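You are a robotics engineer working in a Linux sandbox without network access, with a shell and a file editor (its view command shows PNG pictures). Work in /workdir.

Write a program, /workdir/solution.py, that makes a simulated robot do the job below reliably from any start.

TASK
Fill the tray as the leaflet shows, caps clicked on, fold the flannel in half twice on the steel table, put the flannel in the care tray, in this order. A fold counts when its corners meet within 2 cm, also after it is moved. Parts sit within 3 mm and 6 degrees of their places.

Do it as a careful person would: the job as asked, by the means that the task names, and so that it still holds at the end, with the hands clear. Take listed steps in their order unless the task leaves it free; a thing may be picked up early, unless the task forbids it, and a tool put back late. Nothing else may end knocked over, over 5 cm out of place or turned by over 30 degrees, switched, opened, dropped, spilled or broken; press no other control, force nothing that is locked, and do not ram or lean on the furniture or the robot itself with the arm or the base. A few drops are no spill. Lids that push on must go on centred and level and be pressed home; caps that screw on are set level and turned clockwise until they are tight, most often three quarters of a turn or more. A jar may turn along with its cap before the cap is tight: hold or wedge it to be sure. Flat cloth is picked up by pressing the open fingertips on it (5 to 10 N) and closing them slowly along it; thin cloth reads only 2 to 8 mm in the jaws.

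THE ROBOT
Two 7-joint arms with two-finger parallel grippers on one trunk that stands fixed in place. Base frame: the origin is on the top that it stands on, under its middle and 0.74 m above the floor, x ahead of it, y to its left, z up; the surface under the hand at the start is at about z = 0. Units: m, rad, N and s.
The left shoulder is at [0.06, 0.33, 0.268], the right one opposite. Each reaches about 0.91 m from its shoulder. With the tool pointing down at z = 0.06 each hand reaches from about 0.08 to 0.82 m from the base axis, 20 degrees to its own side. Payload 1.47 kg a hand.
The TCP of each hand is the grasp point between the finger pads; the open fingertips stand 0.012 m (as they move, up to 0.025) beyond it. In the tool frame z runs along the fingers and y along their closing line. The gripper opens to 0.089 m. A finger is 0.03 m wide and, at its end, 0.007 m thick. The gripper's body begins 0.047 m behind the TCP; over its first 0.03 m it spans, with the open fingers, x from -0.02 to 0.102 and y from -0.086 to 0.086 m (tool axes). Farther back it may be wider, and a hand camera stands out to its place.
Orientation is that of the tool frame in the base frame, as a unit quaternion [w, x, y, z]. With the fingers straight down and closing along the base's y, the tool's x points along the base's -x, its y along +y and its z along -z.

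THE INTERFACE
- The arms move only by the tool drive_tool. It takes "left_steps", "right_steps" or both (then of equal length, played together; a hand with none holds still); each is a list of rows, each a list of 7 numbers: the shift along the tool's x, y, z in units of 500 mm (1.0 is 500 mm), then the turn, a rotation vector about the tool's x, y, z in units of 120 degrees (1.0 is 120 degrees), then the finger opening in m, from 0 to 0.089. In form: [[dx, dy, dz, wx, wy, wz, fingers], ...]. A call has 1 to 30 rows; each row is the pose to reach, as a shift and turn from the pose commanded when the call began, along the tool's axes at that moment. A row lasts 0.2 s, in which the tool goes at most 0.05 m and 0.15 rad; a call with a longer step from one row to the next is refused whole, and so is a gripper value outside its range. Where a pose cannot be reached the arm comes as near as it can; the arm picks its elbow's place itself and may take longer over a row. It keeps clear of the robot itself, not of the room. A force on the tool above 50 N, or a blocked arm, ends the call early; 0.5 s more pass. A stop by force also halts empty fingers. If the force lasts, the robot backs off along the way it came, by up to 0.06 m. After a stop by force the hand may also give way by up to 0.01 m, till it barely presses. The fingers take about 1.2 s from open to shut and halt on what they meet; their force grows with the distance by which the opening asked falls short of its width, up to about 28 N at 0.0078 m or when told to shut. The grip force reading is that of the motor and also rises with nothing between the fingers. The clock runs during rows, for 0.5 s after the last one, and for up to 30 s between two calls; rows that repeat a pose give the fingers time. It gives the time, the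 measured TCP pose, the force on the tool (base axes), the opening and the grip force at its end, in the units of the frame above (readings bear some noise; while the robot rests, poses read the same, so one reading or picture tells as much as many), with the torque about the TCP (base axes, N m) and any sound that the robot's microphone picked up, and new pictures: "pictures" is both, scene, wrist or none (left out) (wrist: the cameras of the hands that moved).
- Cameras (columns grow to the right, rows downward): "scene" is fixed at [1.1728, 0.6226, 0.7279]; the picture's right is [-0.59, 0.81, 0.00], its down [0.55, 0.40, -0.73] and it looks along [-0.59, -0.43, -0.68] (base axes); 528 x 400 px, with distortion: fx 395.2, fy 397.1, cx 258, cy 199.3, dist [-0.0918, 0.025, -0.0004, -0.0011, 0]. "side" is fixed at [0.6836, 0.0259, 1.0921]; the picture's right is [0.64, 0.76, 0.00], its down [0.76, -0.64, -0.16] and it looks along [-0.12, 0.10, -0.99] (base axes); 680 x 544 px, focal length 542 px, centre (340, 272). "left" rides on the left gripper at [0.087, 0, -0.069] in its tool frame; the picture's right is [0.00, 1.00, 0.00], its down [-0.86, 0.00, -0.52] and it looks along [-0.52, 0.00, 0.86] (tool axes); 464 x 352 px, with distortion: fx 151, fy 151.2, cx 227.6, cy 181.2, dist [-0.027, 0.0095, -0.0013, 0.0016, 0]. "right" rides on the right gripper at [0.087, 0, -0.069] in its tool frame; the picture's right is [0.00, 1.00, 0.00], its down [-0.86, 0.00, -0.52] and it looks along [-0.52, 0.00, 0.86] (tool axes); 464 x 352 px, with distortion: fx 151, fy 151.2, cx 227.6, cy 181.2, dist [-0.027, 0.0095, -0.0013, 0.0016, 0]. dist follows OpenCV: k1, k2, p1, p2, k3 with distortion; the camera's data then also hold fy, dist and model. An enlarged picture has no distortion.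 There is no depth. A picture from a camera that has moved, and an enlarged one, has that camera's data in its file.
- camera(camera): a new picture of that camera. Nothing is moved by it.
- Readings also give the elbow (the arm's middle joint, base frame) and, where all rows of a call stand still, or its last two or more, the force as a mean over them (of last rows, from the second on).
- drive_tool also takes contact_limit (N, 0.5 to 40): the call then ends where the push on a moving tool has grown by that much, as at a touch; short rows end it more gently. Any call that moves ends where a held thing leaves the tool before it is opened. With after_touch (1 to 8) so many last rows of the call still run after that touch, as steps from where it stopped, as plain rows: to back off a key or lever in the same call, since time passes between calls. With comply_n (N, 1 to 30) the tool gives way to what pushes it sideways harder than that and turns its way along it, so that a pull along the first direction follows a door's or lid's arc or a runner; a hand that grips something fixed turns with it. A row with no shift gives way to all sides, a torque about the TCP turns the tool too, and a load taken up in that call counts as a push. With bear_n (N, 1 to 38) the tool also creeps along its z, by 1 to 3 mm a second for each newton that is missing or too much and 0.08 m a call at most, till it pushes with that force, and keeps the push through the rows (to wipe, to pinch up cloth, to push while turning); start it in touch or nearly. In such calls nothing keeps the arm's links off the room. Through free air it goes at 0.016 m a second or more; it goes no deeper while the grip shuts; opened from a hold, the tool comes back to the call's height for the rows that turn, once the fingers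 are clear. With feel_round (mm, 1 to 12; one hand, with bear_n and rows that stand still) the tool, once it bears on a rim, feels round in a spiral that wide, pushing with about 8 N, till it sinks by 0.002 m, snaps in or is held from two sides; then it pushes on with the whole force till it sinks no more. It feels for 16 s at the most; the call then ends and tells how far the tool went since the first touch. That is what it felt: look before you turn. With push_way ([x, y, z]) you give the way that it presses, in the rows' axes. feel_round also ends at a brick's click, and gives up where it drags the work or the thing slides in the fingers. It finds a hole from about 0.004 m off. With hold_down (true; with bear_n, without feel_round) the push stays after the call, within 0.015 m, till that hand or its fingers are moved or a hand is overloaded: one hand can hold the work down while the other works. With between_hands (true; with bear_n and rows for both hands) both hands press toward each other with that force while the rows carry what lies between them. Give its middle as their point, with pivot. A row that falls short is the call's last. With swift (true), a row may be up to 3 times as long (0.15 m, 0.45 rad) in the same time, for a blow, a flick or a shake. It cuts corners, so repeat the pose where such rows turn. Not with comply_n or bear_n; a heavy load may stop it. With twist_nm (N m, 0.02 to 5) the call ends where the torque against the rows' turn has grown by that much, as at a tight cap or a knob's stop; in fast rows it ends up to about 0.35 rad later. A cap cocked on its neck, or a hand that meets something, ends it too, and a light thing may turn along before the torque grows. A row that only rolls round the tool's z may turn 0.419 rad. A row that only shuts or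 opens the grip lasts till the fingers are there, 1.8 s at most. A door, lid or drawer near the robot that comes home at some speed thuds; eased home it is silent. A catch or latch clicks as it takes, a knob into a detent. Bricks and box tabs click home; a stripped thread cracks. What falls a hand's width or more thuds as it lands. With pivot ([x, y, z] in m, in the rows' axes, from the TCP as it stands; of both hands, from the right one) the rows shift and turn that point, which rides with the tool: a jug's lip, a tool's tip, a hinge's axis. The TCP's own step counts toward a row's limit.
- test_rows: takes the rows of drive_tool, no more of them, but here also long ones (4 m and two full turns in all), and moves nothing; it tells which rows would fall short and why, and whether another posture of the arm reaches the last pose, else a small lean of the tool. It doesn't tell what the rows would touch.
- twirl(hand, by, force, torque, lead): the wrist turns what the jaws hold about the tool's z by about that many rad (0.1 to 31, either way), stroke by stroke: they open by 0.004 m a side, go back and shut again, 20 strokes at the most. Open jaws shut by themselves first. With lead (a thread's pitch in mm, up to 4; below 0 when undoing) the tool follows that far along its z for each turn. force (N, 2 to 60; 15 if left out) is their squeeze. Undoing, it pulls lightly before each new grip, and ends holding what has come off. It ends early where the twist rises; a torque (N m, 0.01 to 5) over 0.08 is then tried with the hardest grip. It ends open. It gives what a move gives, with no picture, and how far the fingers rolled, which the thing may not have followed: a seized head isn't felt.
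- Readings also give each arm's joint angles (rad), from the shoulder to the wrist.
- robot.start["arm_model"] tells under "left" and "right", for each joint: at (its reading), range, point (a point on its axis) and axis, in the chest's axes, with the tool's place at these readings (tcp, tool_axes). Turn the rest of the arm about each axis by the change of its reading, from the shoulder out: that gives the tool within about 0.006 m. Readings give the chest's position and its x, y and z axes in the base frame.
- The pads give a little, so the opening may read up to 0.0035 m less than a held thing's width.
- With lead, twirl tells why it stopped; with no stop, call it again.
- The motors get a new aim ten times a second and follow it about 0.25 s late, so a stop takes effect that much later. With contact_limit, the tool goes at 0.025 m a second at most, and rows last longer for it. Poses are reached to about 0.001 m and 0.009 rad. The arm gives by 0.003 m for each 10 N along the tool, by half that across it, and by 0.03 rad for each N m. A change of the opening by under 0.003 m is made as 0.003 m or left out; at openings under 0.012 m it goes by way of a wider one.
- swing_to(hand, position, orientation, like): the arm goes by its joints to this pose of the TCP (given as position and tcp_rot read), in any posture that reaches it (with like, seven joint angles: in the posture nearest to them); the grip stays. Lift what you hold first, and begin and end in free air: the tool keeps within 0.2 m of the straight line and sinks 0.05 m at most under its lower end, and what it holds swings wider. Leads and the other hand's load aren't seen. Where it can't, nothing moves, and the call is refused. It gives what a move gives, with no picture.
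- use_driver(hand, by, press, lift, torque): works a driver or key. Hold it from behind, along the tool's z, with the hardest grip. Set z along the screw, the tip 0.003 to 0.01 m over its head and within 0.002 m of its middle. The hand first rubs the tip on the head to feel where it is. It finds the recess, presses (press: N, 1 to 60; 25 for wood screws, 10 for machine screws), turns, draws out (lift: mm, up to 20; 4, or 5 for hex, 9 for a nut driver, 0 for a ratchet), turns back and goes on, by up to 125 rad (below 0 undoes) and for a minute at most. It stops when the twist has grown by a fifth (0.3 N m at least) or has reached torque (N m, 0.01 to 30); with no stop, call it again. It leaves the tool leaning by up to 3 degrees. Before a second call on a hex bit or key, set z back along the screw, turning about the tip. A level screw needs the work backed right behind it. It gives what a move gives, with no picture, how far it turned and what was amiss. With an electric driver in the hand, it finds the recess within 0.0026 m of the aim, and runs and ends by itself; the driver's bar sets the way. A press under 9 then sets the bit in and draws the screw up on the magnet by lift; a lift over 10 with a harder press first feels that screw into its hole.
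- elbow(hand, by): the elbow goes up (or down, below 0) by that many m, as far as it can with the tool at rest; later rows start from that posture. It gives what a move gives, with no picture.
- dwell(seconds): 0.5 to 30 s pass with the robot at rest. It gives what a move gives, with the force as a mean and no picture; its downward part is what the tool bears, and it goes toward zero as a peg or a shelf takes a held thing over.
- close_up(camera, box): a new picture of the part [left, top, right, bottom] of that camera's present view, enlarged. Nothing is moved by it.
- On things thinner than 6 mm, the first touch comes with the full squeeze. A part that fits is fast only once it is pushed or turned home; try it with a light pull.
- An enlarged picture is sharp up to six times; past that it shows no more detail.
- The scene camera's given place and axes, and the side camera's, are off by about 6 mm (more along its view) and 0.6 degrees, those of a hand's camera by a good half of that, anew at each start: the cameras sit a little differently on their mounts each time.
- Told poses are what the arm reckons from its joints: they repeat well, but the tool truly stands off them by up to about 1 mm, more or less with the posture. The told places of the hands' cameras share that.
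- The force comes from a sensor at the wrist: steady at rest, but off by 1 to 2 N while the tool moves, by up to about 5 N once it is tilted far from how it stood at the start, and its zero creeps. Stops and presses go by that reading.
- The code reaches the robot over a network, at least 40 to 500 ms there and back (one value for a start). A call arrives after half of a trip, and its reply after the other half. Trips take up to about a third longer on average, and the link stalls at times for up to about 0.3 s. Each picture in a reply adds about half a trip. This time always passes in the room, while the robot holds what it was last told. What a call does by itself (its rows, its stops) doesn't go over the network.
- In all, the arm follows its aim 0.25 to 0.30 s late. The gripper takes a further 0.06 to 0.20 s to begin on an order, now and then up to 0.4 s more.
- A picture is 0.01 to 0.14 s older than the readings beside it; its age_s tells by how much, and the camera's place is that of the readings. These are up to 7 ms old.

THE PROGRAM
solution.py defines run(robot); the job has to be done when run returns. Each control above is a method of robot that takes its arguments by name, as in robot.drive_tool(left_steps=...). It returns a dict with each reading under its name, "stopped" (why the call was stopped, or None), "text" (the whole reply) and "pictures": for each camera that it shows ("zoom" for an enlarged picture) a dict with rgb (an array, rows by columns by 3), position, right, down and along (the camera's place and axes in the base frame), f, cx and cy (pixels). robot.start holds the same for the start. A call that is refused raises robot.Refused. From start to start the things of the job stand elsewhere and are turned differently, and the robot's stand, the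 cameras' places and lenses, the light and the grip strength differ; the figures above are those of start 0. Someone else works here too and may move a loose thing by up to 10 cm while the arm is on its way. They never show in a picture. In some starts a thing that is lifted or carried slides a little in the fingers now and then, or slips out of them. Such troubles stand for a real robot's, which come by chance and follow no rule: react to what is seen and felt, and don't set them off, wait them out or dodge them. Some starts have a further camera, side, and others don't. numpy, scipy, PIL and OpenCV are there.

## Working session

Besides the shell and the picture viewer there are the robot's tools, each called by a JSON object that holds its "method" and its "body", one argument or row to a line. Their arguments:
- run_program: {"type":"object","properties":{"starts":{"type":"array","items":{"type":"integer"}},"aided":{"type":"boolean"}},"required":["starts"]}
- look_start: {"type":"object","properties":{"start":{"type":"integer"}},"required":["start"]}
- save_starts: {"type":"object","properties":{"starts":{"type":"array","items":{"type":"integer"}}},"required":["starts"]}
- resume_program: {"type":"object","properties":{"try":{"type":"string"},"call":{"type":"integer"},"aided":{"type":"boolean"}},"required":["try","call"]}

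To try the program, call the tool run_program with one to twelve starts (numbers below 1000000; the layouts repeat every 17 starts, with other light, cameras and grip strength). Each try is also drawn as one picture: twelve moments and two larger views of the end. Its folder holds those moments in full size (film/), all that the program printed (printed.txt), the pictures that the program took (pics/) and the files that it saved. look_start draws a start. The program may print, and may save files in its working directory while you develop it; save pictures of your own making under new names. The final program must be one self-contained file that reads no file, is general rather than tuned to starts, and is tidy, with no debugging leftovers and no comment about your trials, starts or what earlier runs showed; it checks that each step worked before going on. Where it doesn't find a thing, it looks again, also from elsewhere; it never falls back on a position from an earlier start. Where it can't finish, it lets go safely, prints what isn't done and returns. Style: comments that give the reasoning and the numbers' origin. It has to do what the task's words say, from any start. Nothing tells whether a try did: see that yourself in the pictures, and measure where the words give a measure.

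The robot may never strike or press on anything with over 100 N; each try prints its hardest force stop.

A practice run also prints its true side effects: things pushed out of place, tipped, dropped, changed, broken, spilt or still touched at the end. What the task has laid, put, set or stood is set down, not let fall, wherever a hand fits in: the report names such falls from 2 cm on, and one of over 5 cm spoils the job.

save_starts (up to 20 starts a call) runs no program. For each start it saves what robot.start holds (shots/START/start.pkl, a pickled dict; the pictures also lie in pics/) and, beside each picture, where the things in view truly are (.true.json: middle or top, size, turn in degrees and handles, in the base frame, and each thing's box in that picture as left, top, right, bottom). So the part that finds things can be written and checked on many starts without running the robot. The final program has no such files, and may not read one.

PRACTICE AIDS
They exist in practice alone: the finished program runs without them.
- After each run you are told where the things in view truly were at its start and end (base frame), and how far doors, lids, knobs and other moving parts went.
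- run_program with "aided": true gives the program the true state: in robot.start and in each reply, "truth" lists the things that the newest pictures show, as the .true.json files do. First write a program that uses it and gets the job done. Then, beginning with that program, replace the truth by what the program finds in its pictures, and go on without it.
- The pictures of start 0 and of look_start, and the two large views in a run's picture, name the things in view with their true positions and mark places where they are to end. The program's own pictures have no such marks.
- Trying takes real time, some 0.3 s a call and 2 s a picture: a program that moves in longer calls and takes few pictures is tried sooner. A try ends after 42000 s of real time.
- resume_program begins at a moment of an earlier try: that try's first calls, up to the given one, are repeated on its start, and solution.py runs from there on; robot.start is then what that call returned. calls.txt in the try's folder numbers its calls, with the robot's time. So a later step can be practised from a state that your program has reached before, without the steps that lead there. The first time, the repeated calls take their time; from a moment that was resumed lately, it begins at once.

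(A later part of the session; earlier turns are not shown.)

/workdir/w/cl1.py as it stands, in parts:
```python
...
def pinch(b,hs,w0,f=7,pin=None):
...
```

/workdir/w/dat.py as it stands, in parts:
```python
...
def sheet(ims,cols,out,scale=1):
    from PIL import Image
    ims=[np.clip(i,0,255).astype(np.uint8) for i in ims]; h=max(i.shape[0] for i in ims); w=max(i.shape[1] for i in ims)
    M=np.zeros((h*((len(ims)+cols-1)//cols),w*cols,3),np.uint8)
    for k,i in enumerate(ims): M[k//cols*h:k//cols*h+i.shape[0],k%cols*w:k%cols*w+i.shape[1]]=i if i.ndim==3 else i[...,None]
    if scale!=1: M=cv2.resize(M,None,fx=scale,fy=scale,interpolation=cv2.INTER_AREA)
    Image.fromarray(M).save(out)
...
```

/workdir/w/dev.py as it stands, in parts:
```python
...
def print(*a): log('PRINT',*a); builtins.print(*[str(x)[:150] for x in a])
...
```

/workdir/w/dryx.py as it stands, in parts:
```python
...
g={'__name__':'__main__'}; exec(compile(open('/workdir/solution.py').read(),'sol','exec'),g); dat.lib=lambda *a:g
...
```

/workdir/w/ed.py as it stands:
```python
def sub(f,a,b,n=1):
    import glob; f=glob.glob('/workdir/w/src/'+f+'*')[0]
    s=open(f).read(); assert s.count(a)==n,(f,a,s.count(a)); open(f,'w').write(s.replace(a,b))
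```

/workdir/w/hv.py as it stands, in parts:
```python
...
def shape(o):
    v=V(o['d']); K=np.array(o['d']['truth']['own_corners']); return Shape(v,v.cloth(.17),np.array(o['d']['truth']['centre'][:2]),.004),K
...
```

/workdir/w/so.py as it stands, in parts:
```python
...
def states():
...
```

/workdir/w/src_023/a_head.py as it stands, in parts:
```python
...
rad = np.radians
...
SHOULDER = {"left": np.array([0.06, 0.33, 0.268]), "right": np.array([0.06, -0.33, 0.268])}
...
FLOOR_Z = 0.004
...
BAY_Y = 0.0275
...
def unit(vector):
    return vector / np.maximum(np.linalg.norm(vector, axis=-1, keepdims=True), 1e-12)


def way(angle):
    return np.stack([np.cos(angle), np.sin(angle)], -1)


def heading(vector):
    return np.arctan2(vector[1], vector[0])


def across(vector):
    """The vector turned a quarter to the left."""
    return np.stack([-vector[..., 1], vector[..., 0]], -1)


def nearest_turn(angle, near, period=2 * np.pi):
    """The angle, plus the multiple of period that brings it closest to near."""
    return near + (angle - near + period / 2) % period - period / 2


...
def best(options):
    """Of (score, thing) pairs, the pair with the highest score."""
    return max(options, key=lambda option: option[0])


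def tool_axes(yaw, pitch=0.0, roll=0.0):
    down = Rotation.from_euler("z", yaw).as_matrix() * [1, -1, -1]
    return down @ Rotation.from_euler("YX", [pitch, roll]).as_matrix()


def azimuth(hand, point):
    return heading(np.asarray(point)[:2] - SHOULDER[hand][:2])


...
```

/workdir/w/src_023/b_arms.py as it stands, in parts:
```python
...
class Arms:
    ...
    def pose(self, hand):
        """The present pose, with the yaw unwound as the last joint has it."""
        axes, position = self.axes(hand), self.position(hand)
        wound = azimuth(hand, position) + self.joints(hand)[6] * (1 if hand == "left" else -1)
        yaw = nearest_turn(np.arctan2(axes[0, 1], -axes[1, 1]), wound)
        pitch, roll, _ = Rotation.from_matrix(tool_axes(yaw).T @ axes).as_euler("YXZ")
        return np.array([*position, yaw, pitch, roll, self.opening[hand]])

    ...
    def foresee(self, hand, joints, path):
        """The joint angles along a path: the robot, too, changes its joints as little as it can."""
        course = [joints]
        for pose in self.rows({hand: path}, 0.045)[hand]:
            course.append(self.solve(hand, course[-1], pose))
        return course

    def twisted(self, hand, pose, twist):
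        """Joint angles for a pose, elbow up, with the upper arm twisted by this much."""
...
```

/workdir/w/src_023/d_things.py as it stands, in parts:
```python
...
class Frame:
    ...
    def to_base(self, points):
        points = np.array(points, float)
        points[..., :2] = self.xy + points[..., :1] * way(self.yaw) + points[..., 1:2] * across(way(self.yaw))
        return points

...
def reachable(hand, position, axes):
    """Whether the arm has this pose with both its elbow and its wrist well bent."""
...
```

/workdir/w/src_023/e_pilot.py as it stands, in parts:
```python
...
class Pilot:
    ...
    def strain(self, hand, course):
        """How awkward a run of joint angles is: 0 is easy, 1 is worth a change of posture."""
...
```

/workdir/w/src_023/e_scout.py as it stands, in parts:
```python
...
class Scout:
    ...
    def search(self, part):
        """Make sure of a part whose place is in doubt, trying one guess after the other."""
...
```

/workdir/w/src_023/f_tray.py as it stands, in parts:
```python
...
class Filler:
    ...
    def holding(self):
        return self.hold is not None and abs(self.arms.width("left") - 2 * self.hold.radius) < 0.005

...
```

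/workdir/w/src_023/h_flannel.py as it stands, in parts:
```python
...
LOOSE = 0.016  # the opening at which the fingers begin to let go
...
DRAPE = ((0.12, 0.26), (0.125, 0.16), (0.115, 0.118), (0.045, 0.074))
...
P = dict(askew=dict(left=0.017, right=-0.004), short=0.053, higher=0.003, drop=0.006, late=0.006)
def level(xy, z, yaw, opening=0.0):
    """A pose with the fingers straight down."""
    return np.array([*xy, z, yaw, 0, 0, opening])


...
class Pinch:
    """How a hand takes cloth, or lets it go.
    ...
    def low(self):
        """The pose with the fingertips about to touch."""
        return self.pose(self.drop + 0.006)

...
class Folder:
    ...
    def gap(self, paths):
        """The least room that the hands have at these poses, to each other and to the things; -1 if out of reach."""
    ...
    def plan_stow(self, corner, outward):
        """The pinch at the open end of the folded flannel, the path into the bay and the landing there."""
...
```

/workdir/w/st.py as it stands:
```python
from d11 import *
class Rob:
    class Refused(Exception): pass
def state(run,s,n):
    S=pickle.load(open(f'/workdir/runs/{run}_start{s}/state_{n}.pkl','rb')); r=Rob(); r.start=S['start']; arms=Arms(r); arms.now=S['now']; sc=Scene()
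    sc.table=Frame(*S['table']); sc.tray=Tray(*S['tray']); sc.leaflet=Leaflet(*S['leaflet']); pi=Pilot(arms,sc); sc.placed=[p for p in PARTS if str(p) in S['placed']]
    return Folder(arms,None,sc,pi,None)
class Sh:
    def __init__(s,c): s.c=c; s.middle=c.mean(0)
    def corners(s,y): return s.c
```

View /tmp/a.png

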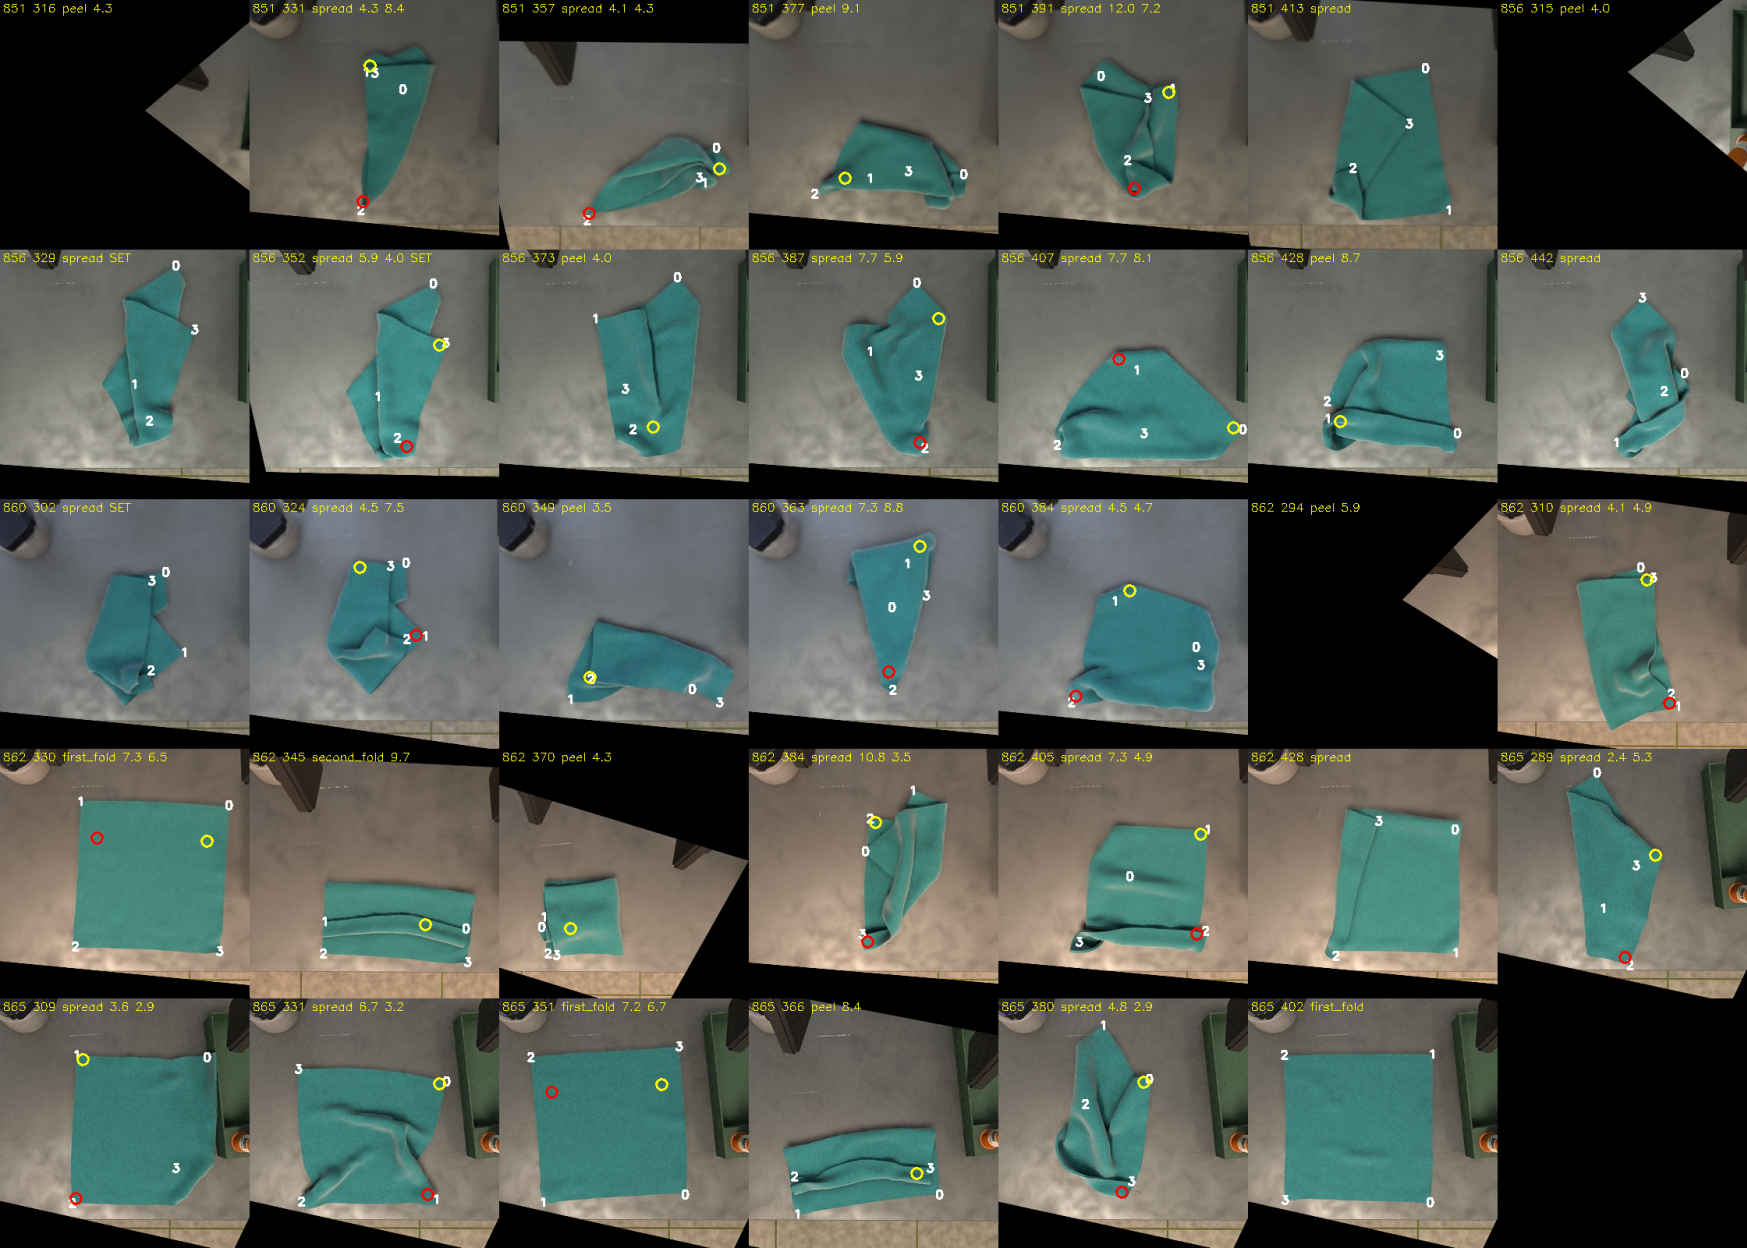

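```bash
cd /workdir/w; python3 - <<'E'
import glob,cv2,numpy as np; from dat import sheet
ims=[]
for s,v in ((856,43),(861,43),(851,44),(860,46),(850,49),(857,50),(854,55),(862,57),(864,58),(859,59)):
    fs=sorted(glob.glob(f'/workdir/runs/023_start{s}/v_*')); i=[k for k,f in enumerate(fs) if 'over' in f][0]
    for f in fs[i:i+2]:
        im=cv2.imread(f)[...,::-1]; h,w=im.shape[:2]; im=im[h//8:-h//8,w//8:-w//8].copy(); cv2.putText(im,f"{s} {v}",(5,22),0,.8,(255,255,0),2); ims.append(im)
sheet(ims,4,'/tmp/a.png',1.0)
E
```

```text
(no output)
```

View /tmp/a.png

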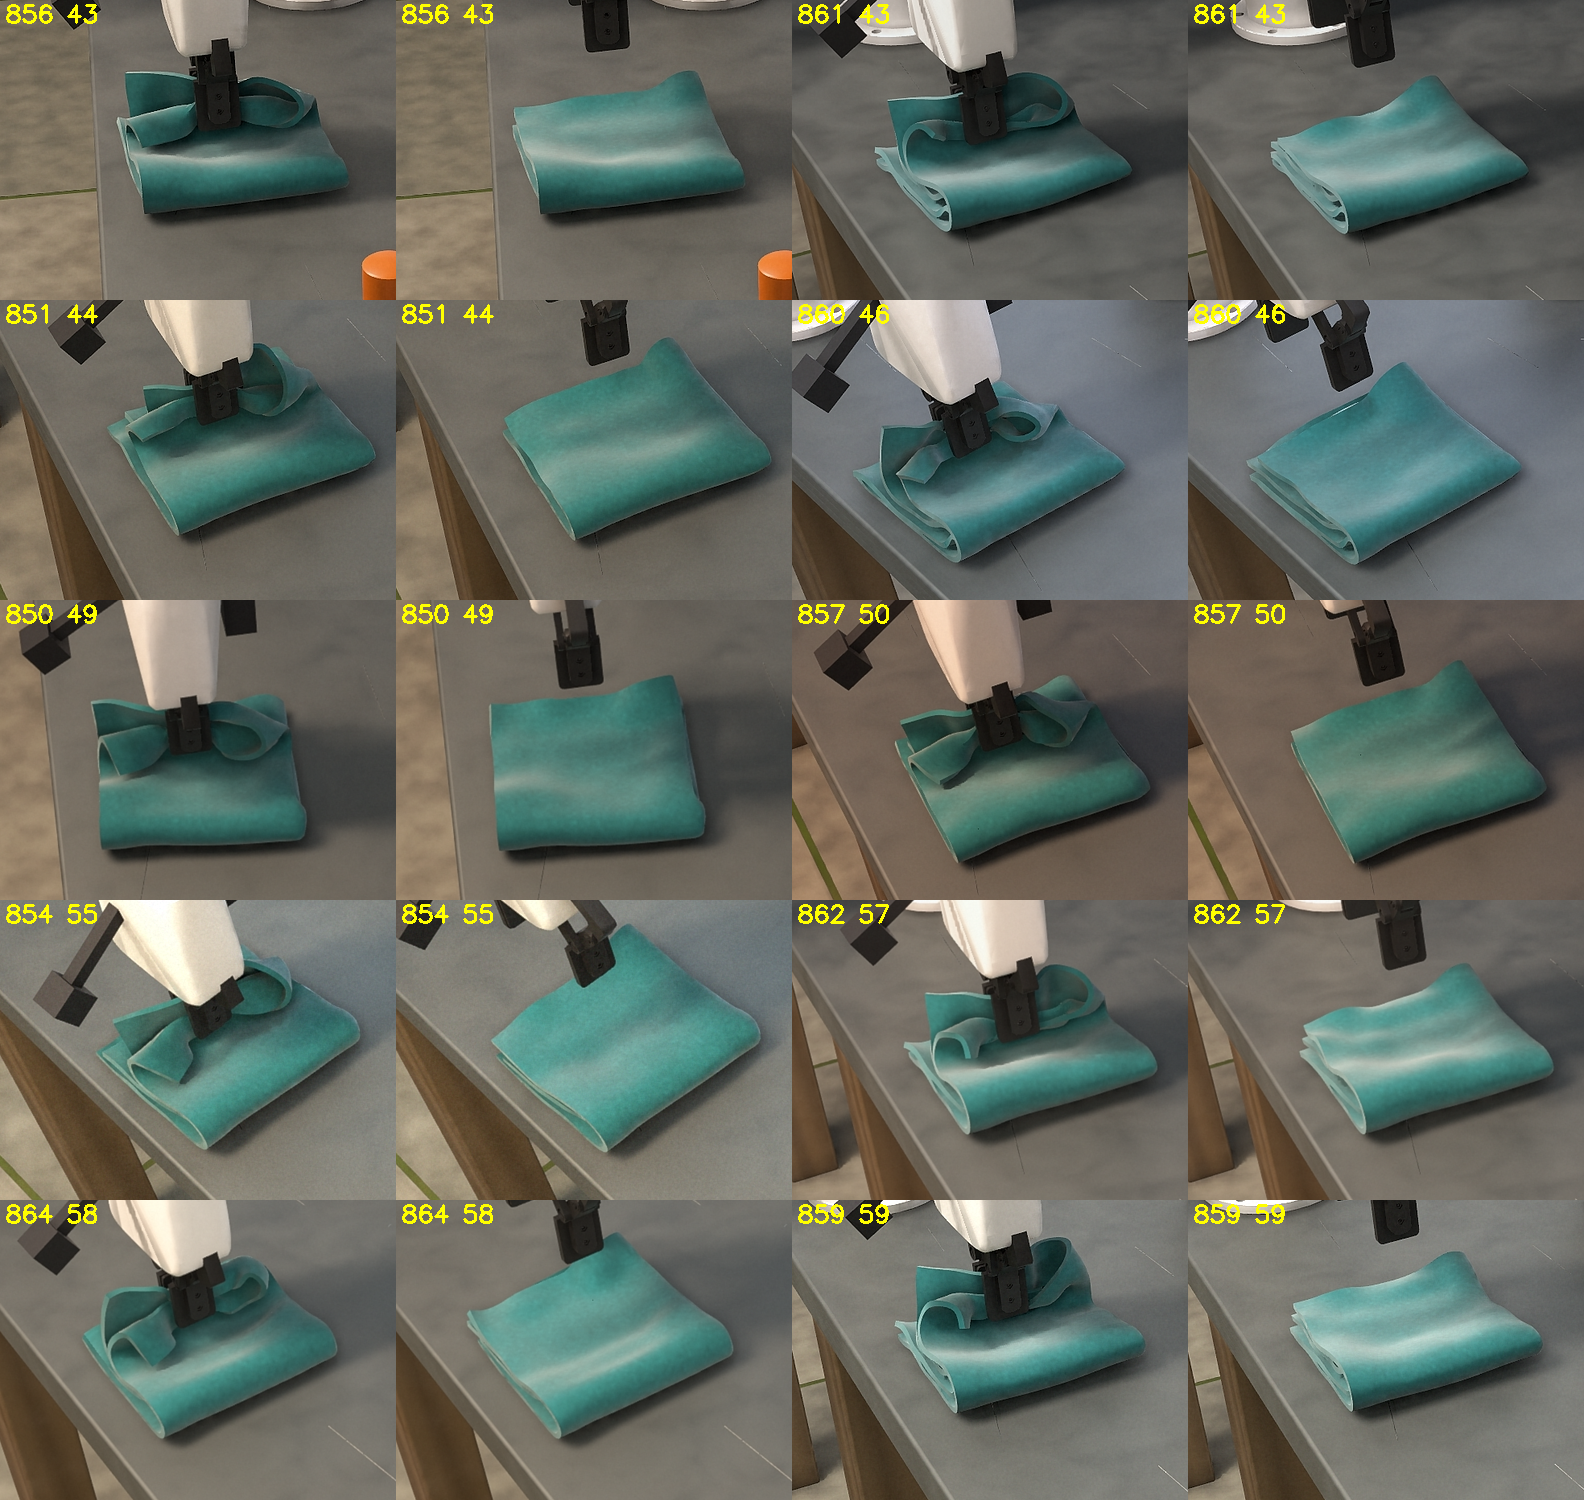

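```bash
cd /workdir/w; python3 - <<'E'
import re,glob,numpy as np
for run in('018','019','021','022','023'):
  print(run)
  for f in sorted(glob.glob(f'/workdir/runs/{run}*/log.txt')):
    L=open(f).read().splitlines(); var=[re.search(r"drop': ([0-9.]+)",l) for l in L if ' VAR ' in l]; var=var[0].group(1) if var and var[0] else ''
    for i,l in enumerate(L):
        if l.endswith('] second_fold'):
            try:
                strip=[m for m in L[:i] if 'STRIP' in m][-1]; strip=np.array(eval(re.search(r'STRIP (\[\[.*?\]\])',strip).group(1))); cs=[]
                for m in L[i+1:i+30]:
                    if ' corner ' in m: cs.append(eval(m.split('->')[1]))
                    if ' lay ' in m: t=eval(re.search(r"\((.*)\)",m).group(1))
                    if ' RES ' in m:
                        s=np.array(eval(re.search(r'STACK (\[\[.*\]\])',m).group(1))); b=np.array(eval(m.split('base')[1])); u=(t[1]-b)[0]
                        print(f"  {f.split('start')[1][:3]} {var:5} w {t[0]*1e3:4.1f} F1 {strip[0,0]:3d} z{strip[0,2]:3d} tcp-c2 {u} tcp-c0 {u+s[1,0]} tcp-c3 {u+s[2,0]} c2u {b[0]}"); break
            except Exception as e: pass
            break
E
```

```text
018
  556       w  8.0 F1  10 z 13 tcp-c2 44 tcp-c0 52 tcp-c3 39 c2u 71
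  559       w  8.1 F1  15 z 10 tcp-c2 53 tcp-c0 49 tcp-c3 44 c2u 25
  563       w  9.2 F1  19 z 14 tcp-c2 48 tcp-c0 52 tcp-c3 56 c2u 40
  573       w  8.4 F1   8 z 12 tcp-c2 55 tcp-c0 59 tcp-c3 36 c2u 50
  576       w  7.9 F1   7 z 10 tcp-c2 46 tcp-c0 50 tcp-c3 37 c2u 27
  580       w  7.9 F1  11 z  8 tcp-c2 46 tcp-c0 59 tcp-c3 45 c2u 37
  590       w  7.8 F1  23 z  6 tcp-c2 53 tcp-c0 49 tcp-c3 39 c2u 78
  593       w  8.0 F1  13 z  7 tcp-c2 54 tcp-c0 55 tcp-c3 44 c2u -4
  597       w  8.9 F1  21 z  7 tcp-c2 51 tcp-c0 68 tcp-c3 62 c2u 5
  607       w  8.7 F1   8 z  9 tcp-c2 41 tcp-c0 47 tcp-c3 36 c2u 75
  610       w  7.1 F1  17 z  8 tcp-c2 55 tcp-c0 49 tcp-c3 41 c2u 28
019
  681       w  7.7 F1  11 z 14 tcp-c2 47 tcp-c0 51 tcp-c3 38 c2u 75
  682       w  8.3 F1  18 z  4 tcp-c2 42 tcp-c0 50 tcp-c3 44 c2u 17
  683       w 10.3 F1  15 z  9 tcp-c2 49 tcp-c0 50 tcp-c3 46 c2u 81
  685       w  8.3 F1  19 z 10 tcp-c2 62 tcp-c0 63 tcp-c3 51 c2u 69
  688       w  8.6 F1  21 z 10 tcp-c2 52 tcp-c0 55 tcp-c3 58 c2u 71
  690       w  8.3 F1   9 z  7 tcp-c2 60 tcp-c0 54 tcp-c3 40 c2u 59
  693       w  8.8 F1  16 z  7 tcp-c2 48 tcp-c0 51 tcp-c3 40 c2u 14
  696       w  8.7 F1  15 z 14 tcp-c2 54 tcp-c0 58 tcp-c3 46 c2u 69
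021
  699 0.005 w  9.6 F1  13 z  8 tcp-c2 58 tcp-c0 67 tcp-c3 52 c2u 13
  709 0.005 w  8.0 F1  11 z  9 tcp-c2 56 tcp-c0 69 tcp-c3 55 c2u 50
  712 0.005 w  7.1 F1  16 z  9 tcp-c2 51 tcp-c0 51 tcp-c3 43 c2u 33
  716 0.005 w  8.8 F1  18 z 13 tcp-c2 46 tcp-c0 62 tcp-c3 61 c2u 35
  726 0.005 w  8.3 F1  21 z  6 tcp-c2 49 tcp-c0 57 tcp-c3 54 c2u 76
  729 0.005 w  7.2 F1  19 z 10 tcp-c2 52 tcp-c0 44 tcp-c3 38 c2u 18
  733 0.007 w  7.3 F1  17 z 10 tcp-c2 46 tcp-c0 54 tcp-c3 50 c2u 34
  743 0.007 w  8.1 F1  19 z 12 tcp-c2 48 tcp-c0 50 tcp-c3 49 c2u 76
  746 0.007 w 12.5 F1  13 z 10 tcp-c2 49 tcp-c0 49 tcp-c3 43 c2u 35
  750 0.007 w  7.1 F1  20 z 12 tcp-c2 53 tcp-c0 56 tcp-c3 50 c2u 29
  760 0.007 w  8.0 F1  20 z 12 tcp-c2 35 tcp-c0 49 tcp-c3 52 c2u 83
  763 0.007 w 12.7 F1  17 z  8 tcp-c2 50 tcp-c0 51 tcp-c3 47 c2u 30
022
  767       w 12.5 F1  16 z 13 tcp-c2 49 tcp-c0 62 tcp-c3 63 c2u 30
  777       w 12.3 F1  16 z 11 tcp-c2 47 tcp-c0 58 tcp-c3 51 c2u 81
  780       w 11.6 F1  14 z 10 tcp-c2 51 tcp-c0 57 tcp-c3 40 c2u 21
  784       w 13.5 F1  18 z  7 tcp-c2 53 tcp-c0 64 tcp-c3 58 c2u 30
  794       w  7.2 F1  16 z 17 tcp-c2 46 tcp-c0 55 tcp-c3 47 c2u 80
  797       w  8.1 F1  22 z  7 tcp-c2 45 tcp-c0 52 tcp-c3 46 c2u 30
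  801       w  7.9 F1  16 z 14 tcp-c2 50 tcp-c0 63 tcp-c3 61 c2u 21
  811       w  7.2 F1  16 z  9 tcp-c2 48 tcp-c0 56 tcp-c3 51 c2u 81
  814       w  7.0 F1  25 z 10 tcp-c2 49 tcp-c0 63 tcp-c3 60 c2u 33
  818       w  9.2 F1  20 z  9 tcp-c2 50 tcp-c0 63 tcp-c3 62 c2u 31
  828       w 12.4 F1  17 z  8 tcp-c2 59 tcp-c0 69 tcp-c3 62 c2u 81
  831       w 11.3 F1  17 z  9 tcp-c2 53 tcp-c0 59 tcp-c3 49 c2u 13
023
  850       w 11.5 F1  20 z  9 tcp-c2 62 tcp-c0 53 tcp-c3 49 c2u 64
  851       w  7.2 F1  25 z 12 tcp-c2 49 tcp-c0 45 tcp-c3 44 c2u 78
  854       w  8.4 F1  19 z 15 tcp-c2 53 tcp-c0 53 tcp-c3 55 c2u 75
  856       w 10.5 F1  16 z 14 tcp-c2 48 tcp-c0 49 tcp-c3 43 c2u 74
  857       w 11.2 F1  21 z -3 tcp-c2 54 tcp-c0 44 tcp-c3 50 c2u 81
  859       w  8.1 F1  18 z 13 tcp-c2 49 tcp-c0 61 tcp-c3 59 c2u 82
  860       w  7.3 F1  11 z  8 tcp-c2 53 tcp-c0 63 tcp-c3 46 c2u 59
  861       w  7.9 F1  14 z  7 tcp-c2 51 tcp-c0 54 tcp-c3 43 c2u 72
  862       w  8.9 F1  24 z  8 tcp-c2 51 tcp-c0 55 tcp-c3 57 c2u 71
  864       w  8.4 F1  17 z  7 tcp-c2 52 tcp-c0 65 tcp-c3 58 c2u 93
  865       w  6.7 F1  17 z  8 tcp-c2 49 tcp-c0 49 tcp-c3 44 c2u 28
```

```bash
cd /workdir/w; python3 - <<'E'
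from so import *
for k,(s,f,c) in states().items():
    if k not in(0,1,2,4,5,9,13,15): continue
    sc=f.scene; tray=sc.tray; out=unit(c[0]+c[3]-c[1]-c[2]); aside=across(out); row=[]
    for along,lat in((.058,0),(.058,.01),(.064,.008),(.07,0),(.07,.008)):
        spot=c[0]-.046*out-along*aside; pinch=Pinch(spot,nearest_turn(heading(aside),azimuth('left',spot)),.062,-out,.012); r=[]
        for q in range(4):
            drawn=way(tray.yaw+q*np.pi/2); z=FLOOR_Z+.014
            end=tray.to_base([0,BAY_Y+lat*(q%2==0)])+.025*drawn+(.073-along)*across(drawn)
            l=Pinch(end,nearest_turn(heading(across(drawn)),azimuth('left',end)),.064,-drawn,.008,LOOSE)
            path=[level(end-b*drawn,h,l.yaw) for b,h in DRAPE]+[l.holding(z),l.pose(z)]
            if abs(l.yaw-pinch.yaw)<rad(110): r.append(f"q{q}{max(f.gap({'left':path})*1e3,-99):4.0f}")
        row.append(' '.join(r))
    print(f"{k:2d} {np.degrees(tray.yaw-sc.table.yaw):4.0f} |",' | '.join(row))
    if k in(9,15):
        drawn=way(tray.yaw+np.pi); end=tray.to_base([0,BAY_Y])+.025*drawn+.01*across(drawn); y=nearest_turn(heading(across(drawn)),azimuth('left',end)); print('   turn',np.degrees(y-azimuth('left',end)),[round(np.degrees(y-azimuth('left',end-b*drawn))) for b,h in DRAPE],'pinch',np.degrees(pinch.yaw-azimuth('left',spot)))
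E
grep -n "def azimuth" -A5 src/*.py; grep -n "def tool_axes" -A6 src/*.py; grep -n "SIZES" -A3 src/a_head.py | head
```

```text
 0    0 | q1 -99 q2   4 q3  -8 | q1 -99 q2  14 q3  -8 | q1 -99 q2 -99 q3  -8 | q1   7 q2  16 q3  -8 | q1   7 q2 -99 q3  -8
 1  172 | q0  22 q1   7 q3  -8 | q0  22 q1   7 q3  -8 | q0  22 q1   7 q3  -8 | q0 -99 q1   7 q3  -8 | q0 -99 q1   7 q3  -8
 2   97 | q0 -99 q1   7 q2   4 | q0 -99 q1   7 q2  14 | q0 -99 q1   7 q2  18 | q0 -99 q1   7 q2  16 | q0 -99 q1   7 q2  22
 4    0 | q1 -99 q2   4 q3  -8 | q1 -99 q2  14 q3  -8 | q1 -99 q2  18 q3  -8 | q1 -99 q2  16 q3  -8 | q1 -99 q2  22 q3  -8
 5   90 | q0 -99 q1   7 q2   4 | q0 -99 q1   7 q2  14 | q0 -99 q1   7 q2  18 | q0 -99 q1   7 q2  16 | q0 -99 q1   7 q2  22
 9    0 | q1   7 q2 -99 q3  -8 | q1   7 q2 -99 q3  -8 | q1   7 q2 -99 q3  -8 | q1   7 q2 -99 q3  -8 | q1   7 q2 -99 q3  -8
   turn -47.213864176881664 [-56, -57, -56, -51] pinch 18.001515373215444
13  172 | q0  22 q1   7 q3 -99 | q0  22 q1   7 q3 -99 | q0  22 q1   7 q3 -99 | q0  22 q1   7 q3 -99 | q0  22 q1   7 q3 -99
15    6 | q1 -99 q2   4 q3  -8 | q1 -99 q2  14 q3  -8 | q1 -99 q2  18 q3  -8 | q1 -99 q2  16 q3  -8 | q1 -99 q2  22 q3  -8
   turn -24.853229877378183 [-39, -40, -39, -31] pinch 26.57811260748039
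src/a_head.py:132:def azimuth(hand, point):
src/a_head.py-133-    return heading(np.asarray(point)[:2] - SHOULDER[hand][:2])
src/a_head.py-134-
src/a_head.py-135-
src/a_head.py-136-def tip_length(opening):
src/a_head.py-137-    """How far the fingertips stand beyond the TCP; they swing forward as they shut."""
src/a_head.py:127:def tool_axes(yaw, pitch=0.0, roll=0.0):
src/a_head.py-128-    down = Rotation.from_euler("z", yaw).as_matrix() * [1, -1, -1]
src/a_head.py-129-    return down @ Rotation.from_euler("YX", [pitch, roll]).as_matrix()
src/a_head.py-130-
src/a_head.py-131-
src/a_head.py-132-def azimuth(hand, point):
src/a_head.py-133-    return heading(np.asarray(point)[:2] - SHOULDER[hand][:2])
50:SIZES = {
51-    "orange": (0.015, 0.084, 0.009, 0.066, 0.015, 0.026),
52-    "blue": (0.013, 0.072, 0.007, 0.056, 0.013, 0.024),
53-    "white": (0.019, 0.052, 0.016, 0.044, 0.020, 0.016),
```

```bash
cd /workdir/w; sed -n '/def foresee/,/def swing/p' src/b_arms.py | head -50; python3 - <<'E'
from so import *
np.set_printoptions(precision=2,suppress=True)
for k,(s,f,c) in states().items():
    if k not in(9,10,1,13,15): continue
    sc=f.scene; tray=sc.tray; out=unit(c[0]+c[3]-c[1]-c[2]); aside=across(out); along=.064
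    q=0 if k in(1,13) else 2; drawn=way(tray.yaw+q*np.pi/2); z=FLOOR_Z+.014
    spot=c[0]-.046*out-along*aside; pinch=Pinch(spot,nearest_turn(heading(aside),azimuth('left',spot)),.062,-out,.012)
    end=tray.to_base([0,BAY_Y+.005])+.025*drawn+(.073-along)*across(drawn)
    l=Pinch(end,nearest_turn(heading(across(drawn)),azimuth('left',end)),.064,-drawn,.008,LOOSE)
    path=[level(end-b*drawn,h,l.yaw) for b,h in DRAPE]+[l.holding(z),l.pose(z)]
    j=f.arms.twisted('left',pinch.low(),0.0); print(k,'dist',np.linalg.norm(end-SHOULDER['left'][:2]).round(3),'pinch',j)
    course=f.arms.foresee('left',j,[level(spot,.26,pinch.yaw)]+path); print('   ',[reachable('left',p[:3],tool_axes(*p[3:6])) for p in path],course[-1],'min j6',np.abs(np.array(course)[:,5]).min().round(2),'strain',round(f.pilot.strain('left',course),2))
E
```

```text
    def foresee(self, hand, joints, path):
        """The joint angles along a path: the robot, too, changes its joints as little as it can."""
        course = [joints]
        for pose in self.rows({hand: path}, 0.045)[hand]:
            course.append(self.solve(hand, course[-1], pose))
        return course

    def twisted(self, hand, pose, twist):
        """Joint angles for a pose, elbow up, with the upper arm twisted by this much."""
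        toward, side = azimuth(hand, pose), 1 if hand == "left" else -1
        joints = np.array([-side * toward, 0.3, 0, 1.8, 0, 1.0, side * (pose[3] - toward)])
        for share in (0, 0.5, 1):
            joints[2] = share * twist
            joints = self.solve(hand, joints, pose, [0, 1, 3, 4, 5, 6], 8)
        return joints

    def swing(self, hand, joints):
1 dist 0.467 pinch [ 1.19  0.57  0.    1.84 -0.22  0.82  0.61]
    [np.True_, np.True_, np.True_, np.True_, np.False_, np.True_] [ 0.59  0.27 -0.37  2.4   0.02  0.42 -0.71] min j6 0.23 strain 0.0
9 dist 0.407 pinch [ 1.23  0.47  0.    2.01 -0.23  0.75  0.61]
    [np.True_, np.True_, np.True_, np.True_, np.False_, np.True_] [ 0.7   0.12 -0.66  2.62 -0.02  0.35 -0.72] min j6 0.18 strain 0.68
10 dist 0.406 pinch [ 1.26  0.54  0.    1.89 -0.22  0.81  0.63]
    [np.True_, np.True_, np.True_, np.True_, np.False_, np.True_] [ 0.7   0.12 -0.66  2.62 -0.03  0.35 -0.7 ] min j6 0.19 strain 0.55
13 dist 0.48 pinch [ 1.24  0.82  0.    1.4  -0.18  1.01  0.61]
    [np.True_, np.True_, np.True_, np.True_, np.True_, np.True_] [ 0.69  0.31 -0.24  2.3  -0.06  0.49 -0.4 ] min j6 0.4 strain 0.0
15 dist 0.374 pinch [ 1.26  0.68  0.    1.65 -0.19  0.92  0.68]
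    [np.True_, np.True_, np.True_, np.True_, np.True_, np.True_] [ 0.74  0.05 -0.41  2.66 -0.22  0.4  -0.15] min j6 0.4 strain 0.0
```

```bash
cd /workdir/w; sed -n '/def reachable/,$p' src/d_things.py | tail -3; python3 - <<'E'
from ed import sub
sub('d_th','''def reachable(hand, position, axes):
    """Whether the arm has this pose with both its elbow and its wrist well bent."""''','''def reachable(hand, position, axes, bend=0.35):
    """Whether the arm has this pose with its elbow well bent, and its wrist by this much at least."""''')
sub('d_th','< np.cos(0.35)','< np.cos(bend)')
sub('h_','not reachable(hand, pose[:3], axes):','not reachable(hand, pose[:3], axes, 0.35 if pose[5] == 0 else 0.15):')
sub('h_','DRAPE = ((0.12, 0.26), (0.125, 0.16), (0.115, 0.118), (0.045, 0.074))','DRAPE = ((0.115, 0.27), (0.12, 0.16), (0.112, 0.118), (0.045, 0.074))')
sub('h_','- 0.046 * outward - 0.045 * aside','- 0.046 * outward - P["along"] * aside')
sub('h_','''            end = tray.to_base([0, BAY_Y]) + 0.025 * drawn + 0.028 * across(drawn)''','''            # Along the row of sockets it is laid 8 mm farther from them, for the camera's sake.
            end = tray.to_base([0, BAY_Y + 0.008 * (quarter % 2 == 0)]) + 0.025 * drawn + (0.073 - P["along"]) * across(drawn)''')
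sub('h_','(0.07, 0.175), (0.1, 0.26))]','(0.07, 0.175), (0.1, DRAPE[0][1]))]')
sub('h_','''            # The bay is 3 cm longer along the row of sockets.
            options.append((min(gap, 0.012) - 0.003 * (quarter % 2) - 0.0003 * abs(landing.yaw - pinch.yaw), path, landing))''','''            # Turned in the air, its free corners swing out and may fall over.
            options.append((min(gap, 0.004) - 0.001 * abs(landing.yaw - pinch.yaw), path, landing))''')
sub('h_','''        gap, path, landing = best(options)
        return (pinch, path, landing) if gap > -0.005 else None''','''        merit, path, landing = best(options)
        return (pinch, path, landing) if merit > -0.007 else None''')
sub('h_','drop=0.006, late=0.006)','drop=0.0075, late=0.006, along=0.06, force=10, opening=0.068)')
sub('h_','yaw, 0.06, ahead, P["drop"])','yaw, P["opening"], ahead, P["drop"])')
sub('h_','{"left": path}, 9, 0.004)','{"left": path}, P["force"], 0.004)')
sub('h_','''path[2 if lack > 0.007 else -1:]}, 0.025 if lack > 0.007 else 0.01)
            if lack <= 0.007:''','''path[2 if lack > 0.005 else -1:]}, 0.025 if lack > 0.005 else 0.01)
            if lack <= 0.005:''')
E
cd ..; python3 w/build.py; cd w; python3 - <<'E'
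from so import *
for al in(.058,.07):
  g['P']['along']=al; r=[]
  for k,(s,f,c) in states().items():
    out=unit(c[0]+c[3]-c[1]-c[2]); p=f.plan_stow(c[0],out); r.append((k,p and (round(np.degrees(p[2].yaw-p[0].yaw)),round(f.gap({'left':p[1]+[p[2].pose(.018)]})*1e3))))
  print(r)
E
cat mkkeys.py; cat dryx.py; head -c 300 xk.py
```

```text
    forearm = np.append(np.cos(slope) * unit(wrist[:2]), np.sin(slope))
    return forearm @ axes[:, 2] < np.cos(0.35)

2090 lines
[(0, (3, 12)), (1, (-11, 22)), (2, (0, 7)), (3, (-3, 12)), (4, (-1, 12)), (5, (2, 7)), (6, (-5, 12)), (7, (2, 12)), (8, (1, 12)), (9, (1, 12)), (10, (0, 12)), (11, (-2, 12)), (12, (1, 12)), (13, (-10, 22)), (14, (-1, 12)), (15, (2, 12)), (16, (-2, 12))]
[(0, (3, 22)), (1, (-11, 22)), (2, (0, 7)), (3, (-3, 22)), (4, (-1, 22)), (5, (2, 7)), (6, (-5, 22)), (7, (2, 22)), (8, (1, 22)), (9, (1, 22)), (10, (0, 22)), (11, (-2, 22)), (12, (1, 22)), (13, (-10, 22)), (14, (-1, 22)), (15, (2, 22)), (16, (-2, 22))]
import pickle,sys
D={int(s):pickle.load(open(f'/workdir/shots/{s}/start.pkl','rb')) for s in sys.argv[1:]}
open('/workdir/w/xk.py','w').write('XK='+str({s:float(d['pictures']['scene']['f']+1e3*d['left_position'][0]) for s,d in D.items()})+'\n')
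import sys,os,json,pickle; sys.path.insert(0,'/workdir/w'); os.makedirs('/tmp/dry',exist_ok=True); os.chdir('/tmp/dry')
import dat,numpy as np
g={'__name__':'__main__'}; exec(compile(open('/workdir/solution.py').read(),'sol','exec'),g); dat.lib=lambda *a:g
import fake
from cam import truth
k=int(sys.argv[1]); r=fake.Fake(k,0,0); r.start['truth']=list(truth(k).values()); g['SHOTS']=False; fake.CLOTH.append(1); fake.cloth(r,0)
g['run'](r); print(r.now['t'])
XK={699: 792.2, 709: 880.6, 712: 846.5999999999999, 716: 795.1, 726: 890.4000000000001, 729: 819.0, 733: 869.3, 743: 898.6, 746: 780.9000000000001, 750: 803.7, 760: 614.4, 763: 895.9000000000001}
```

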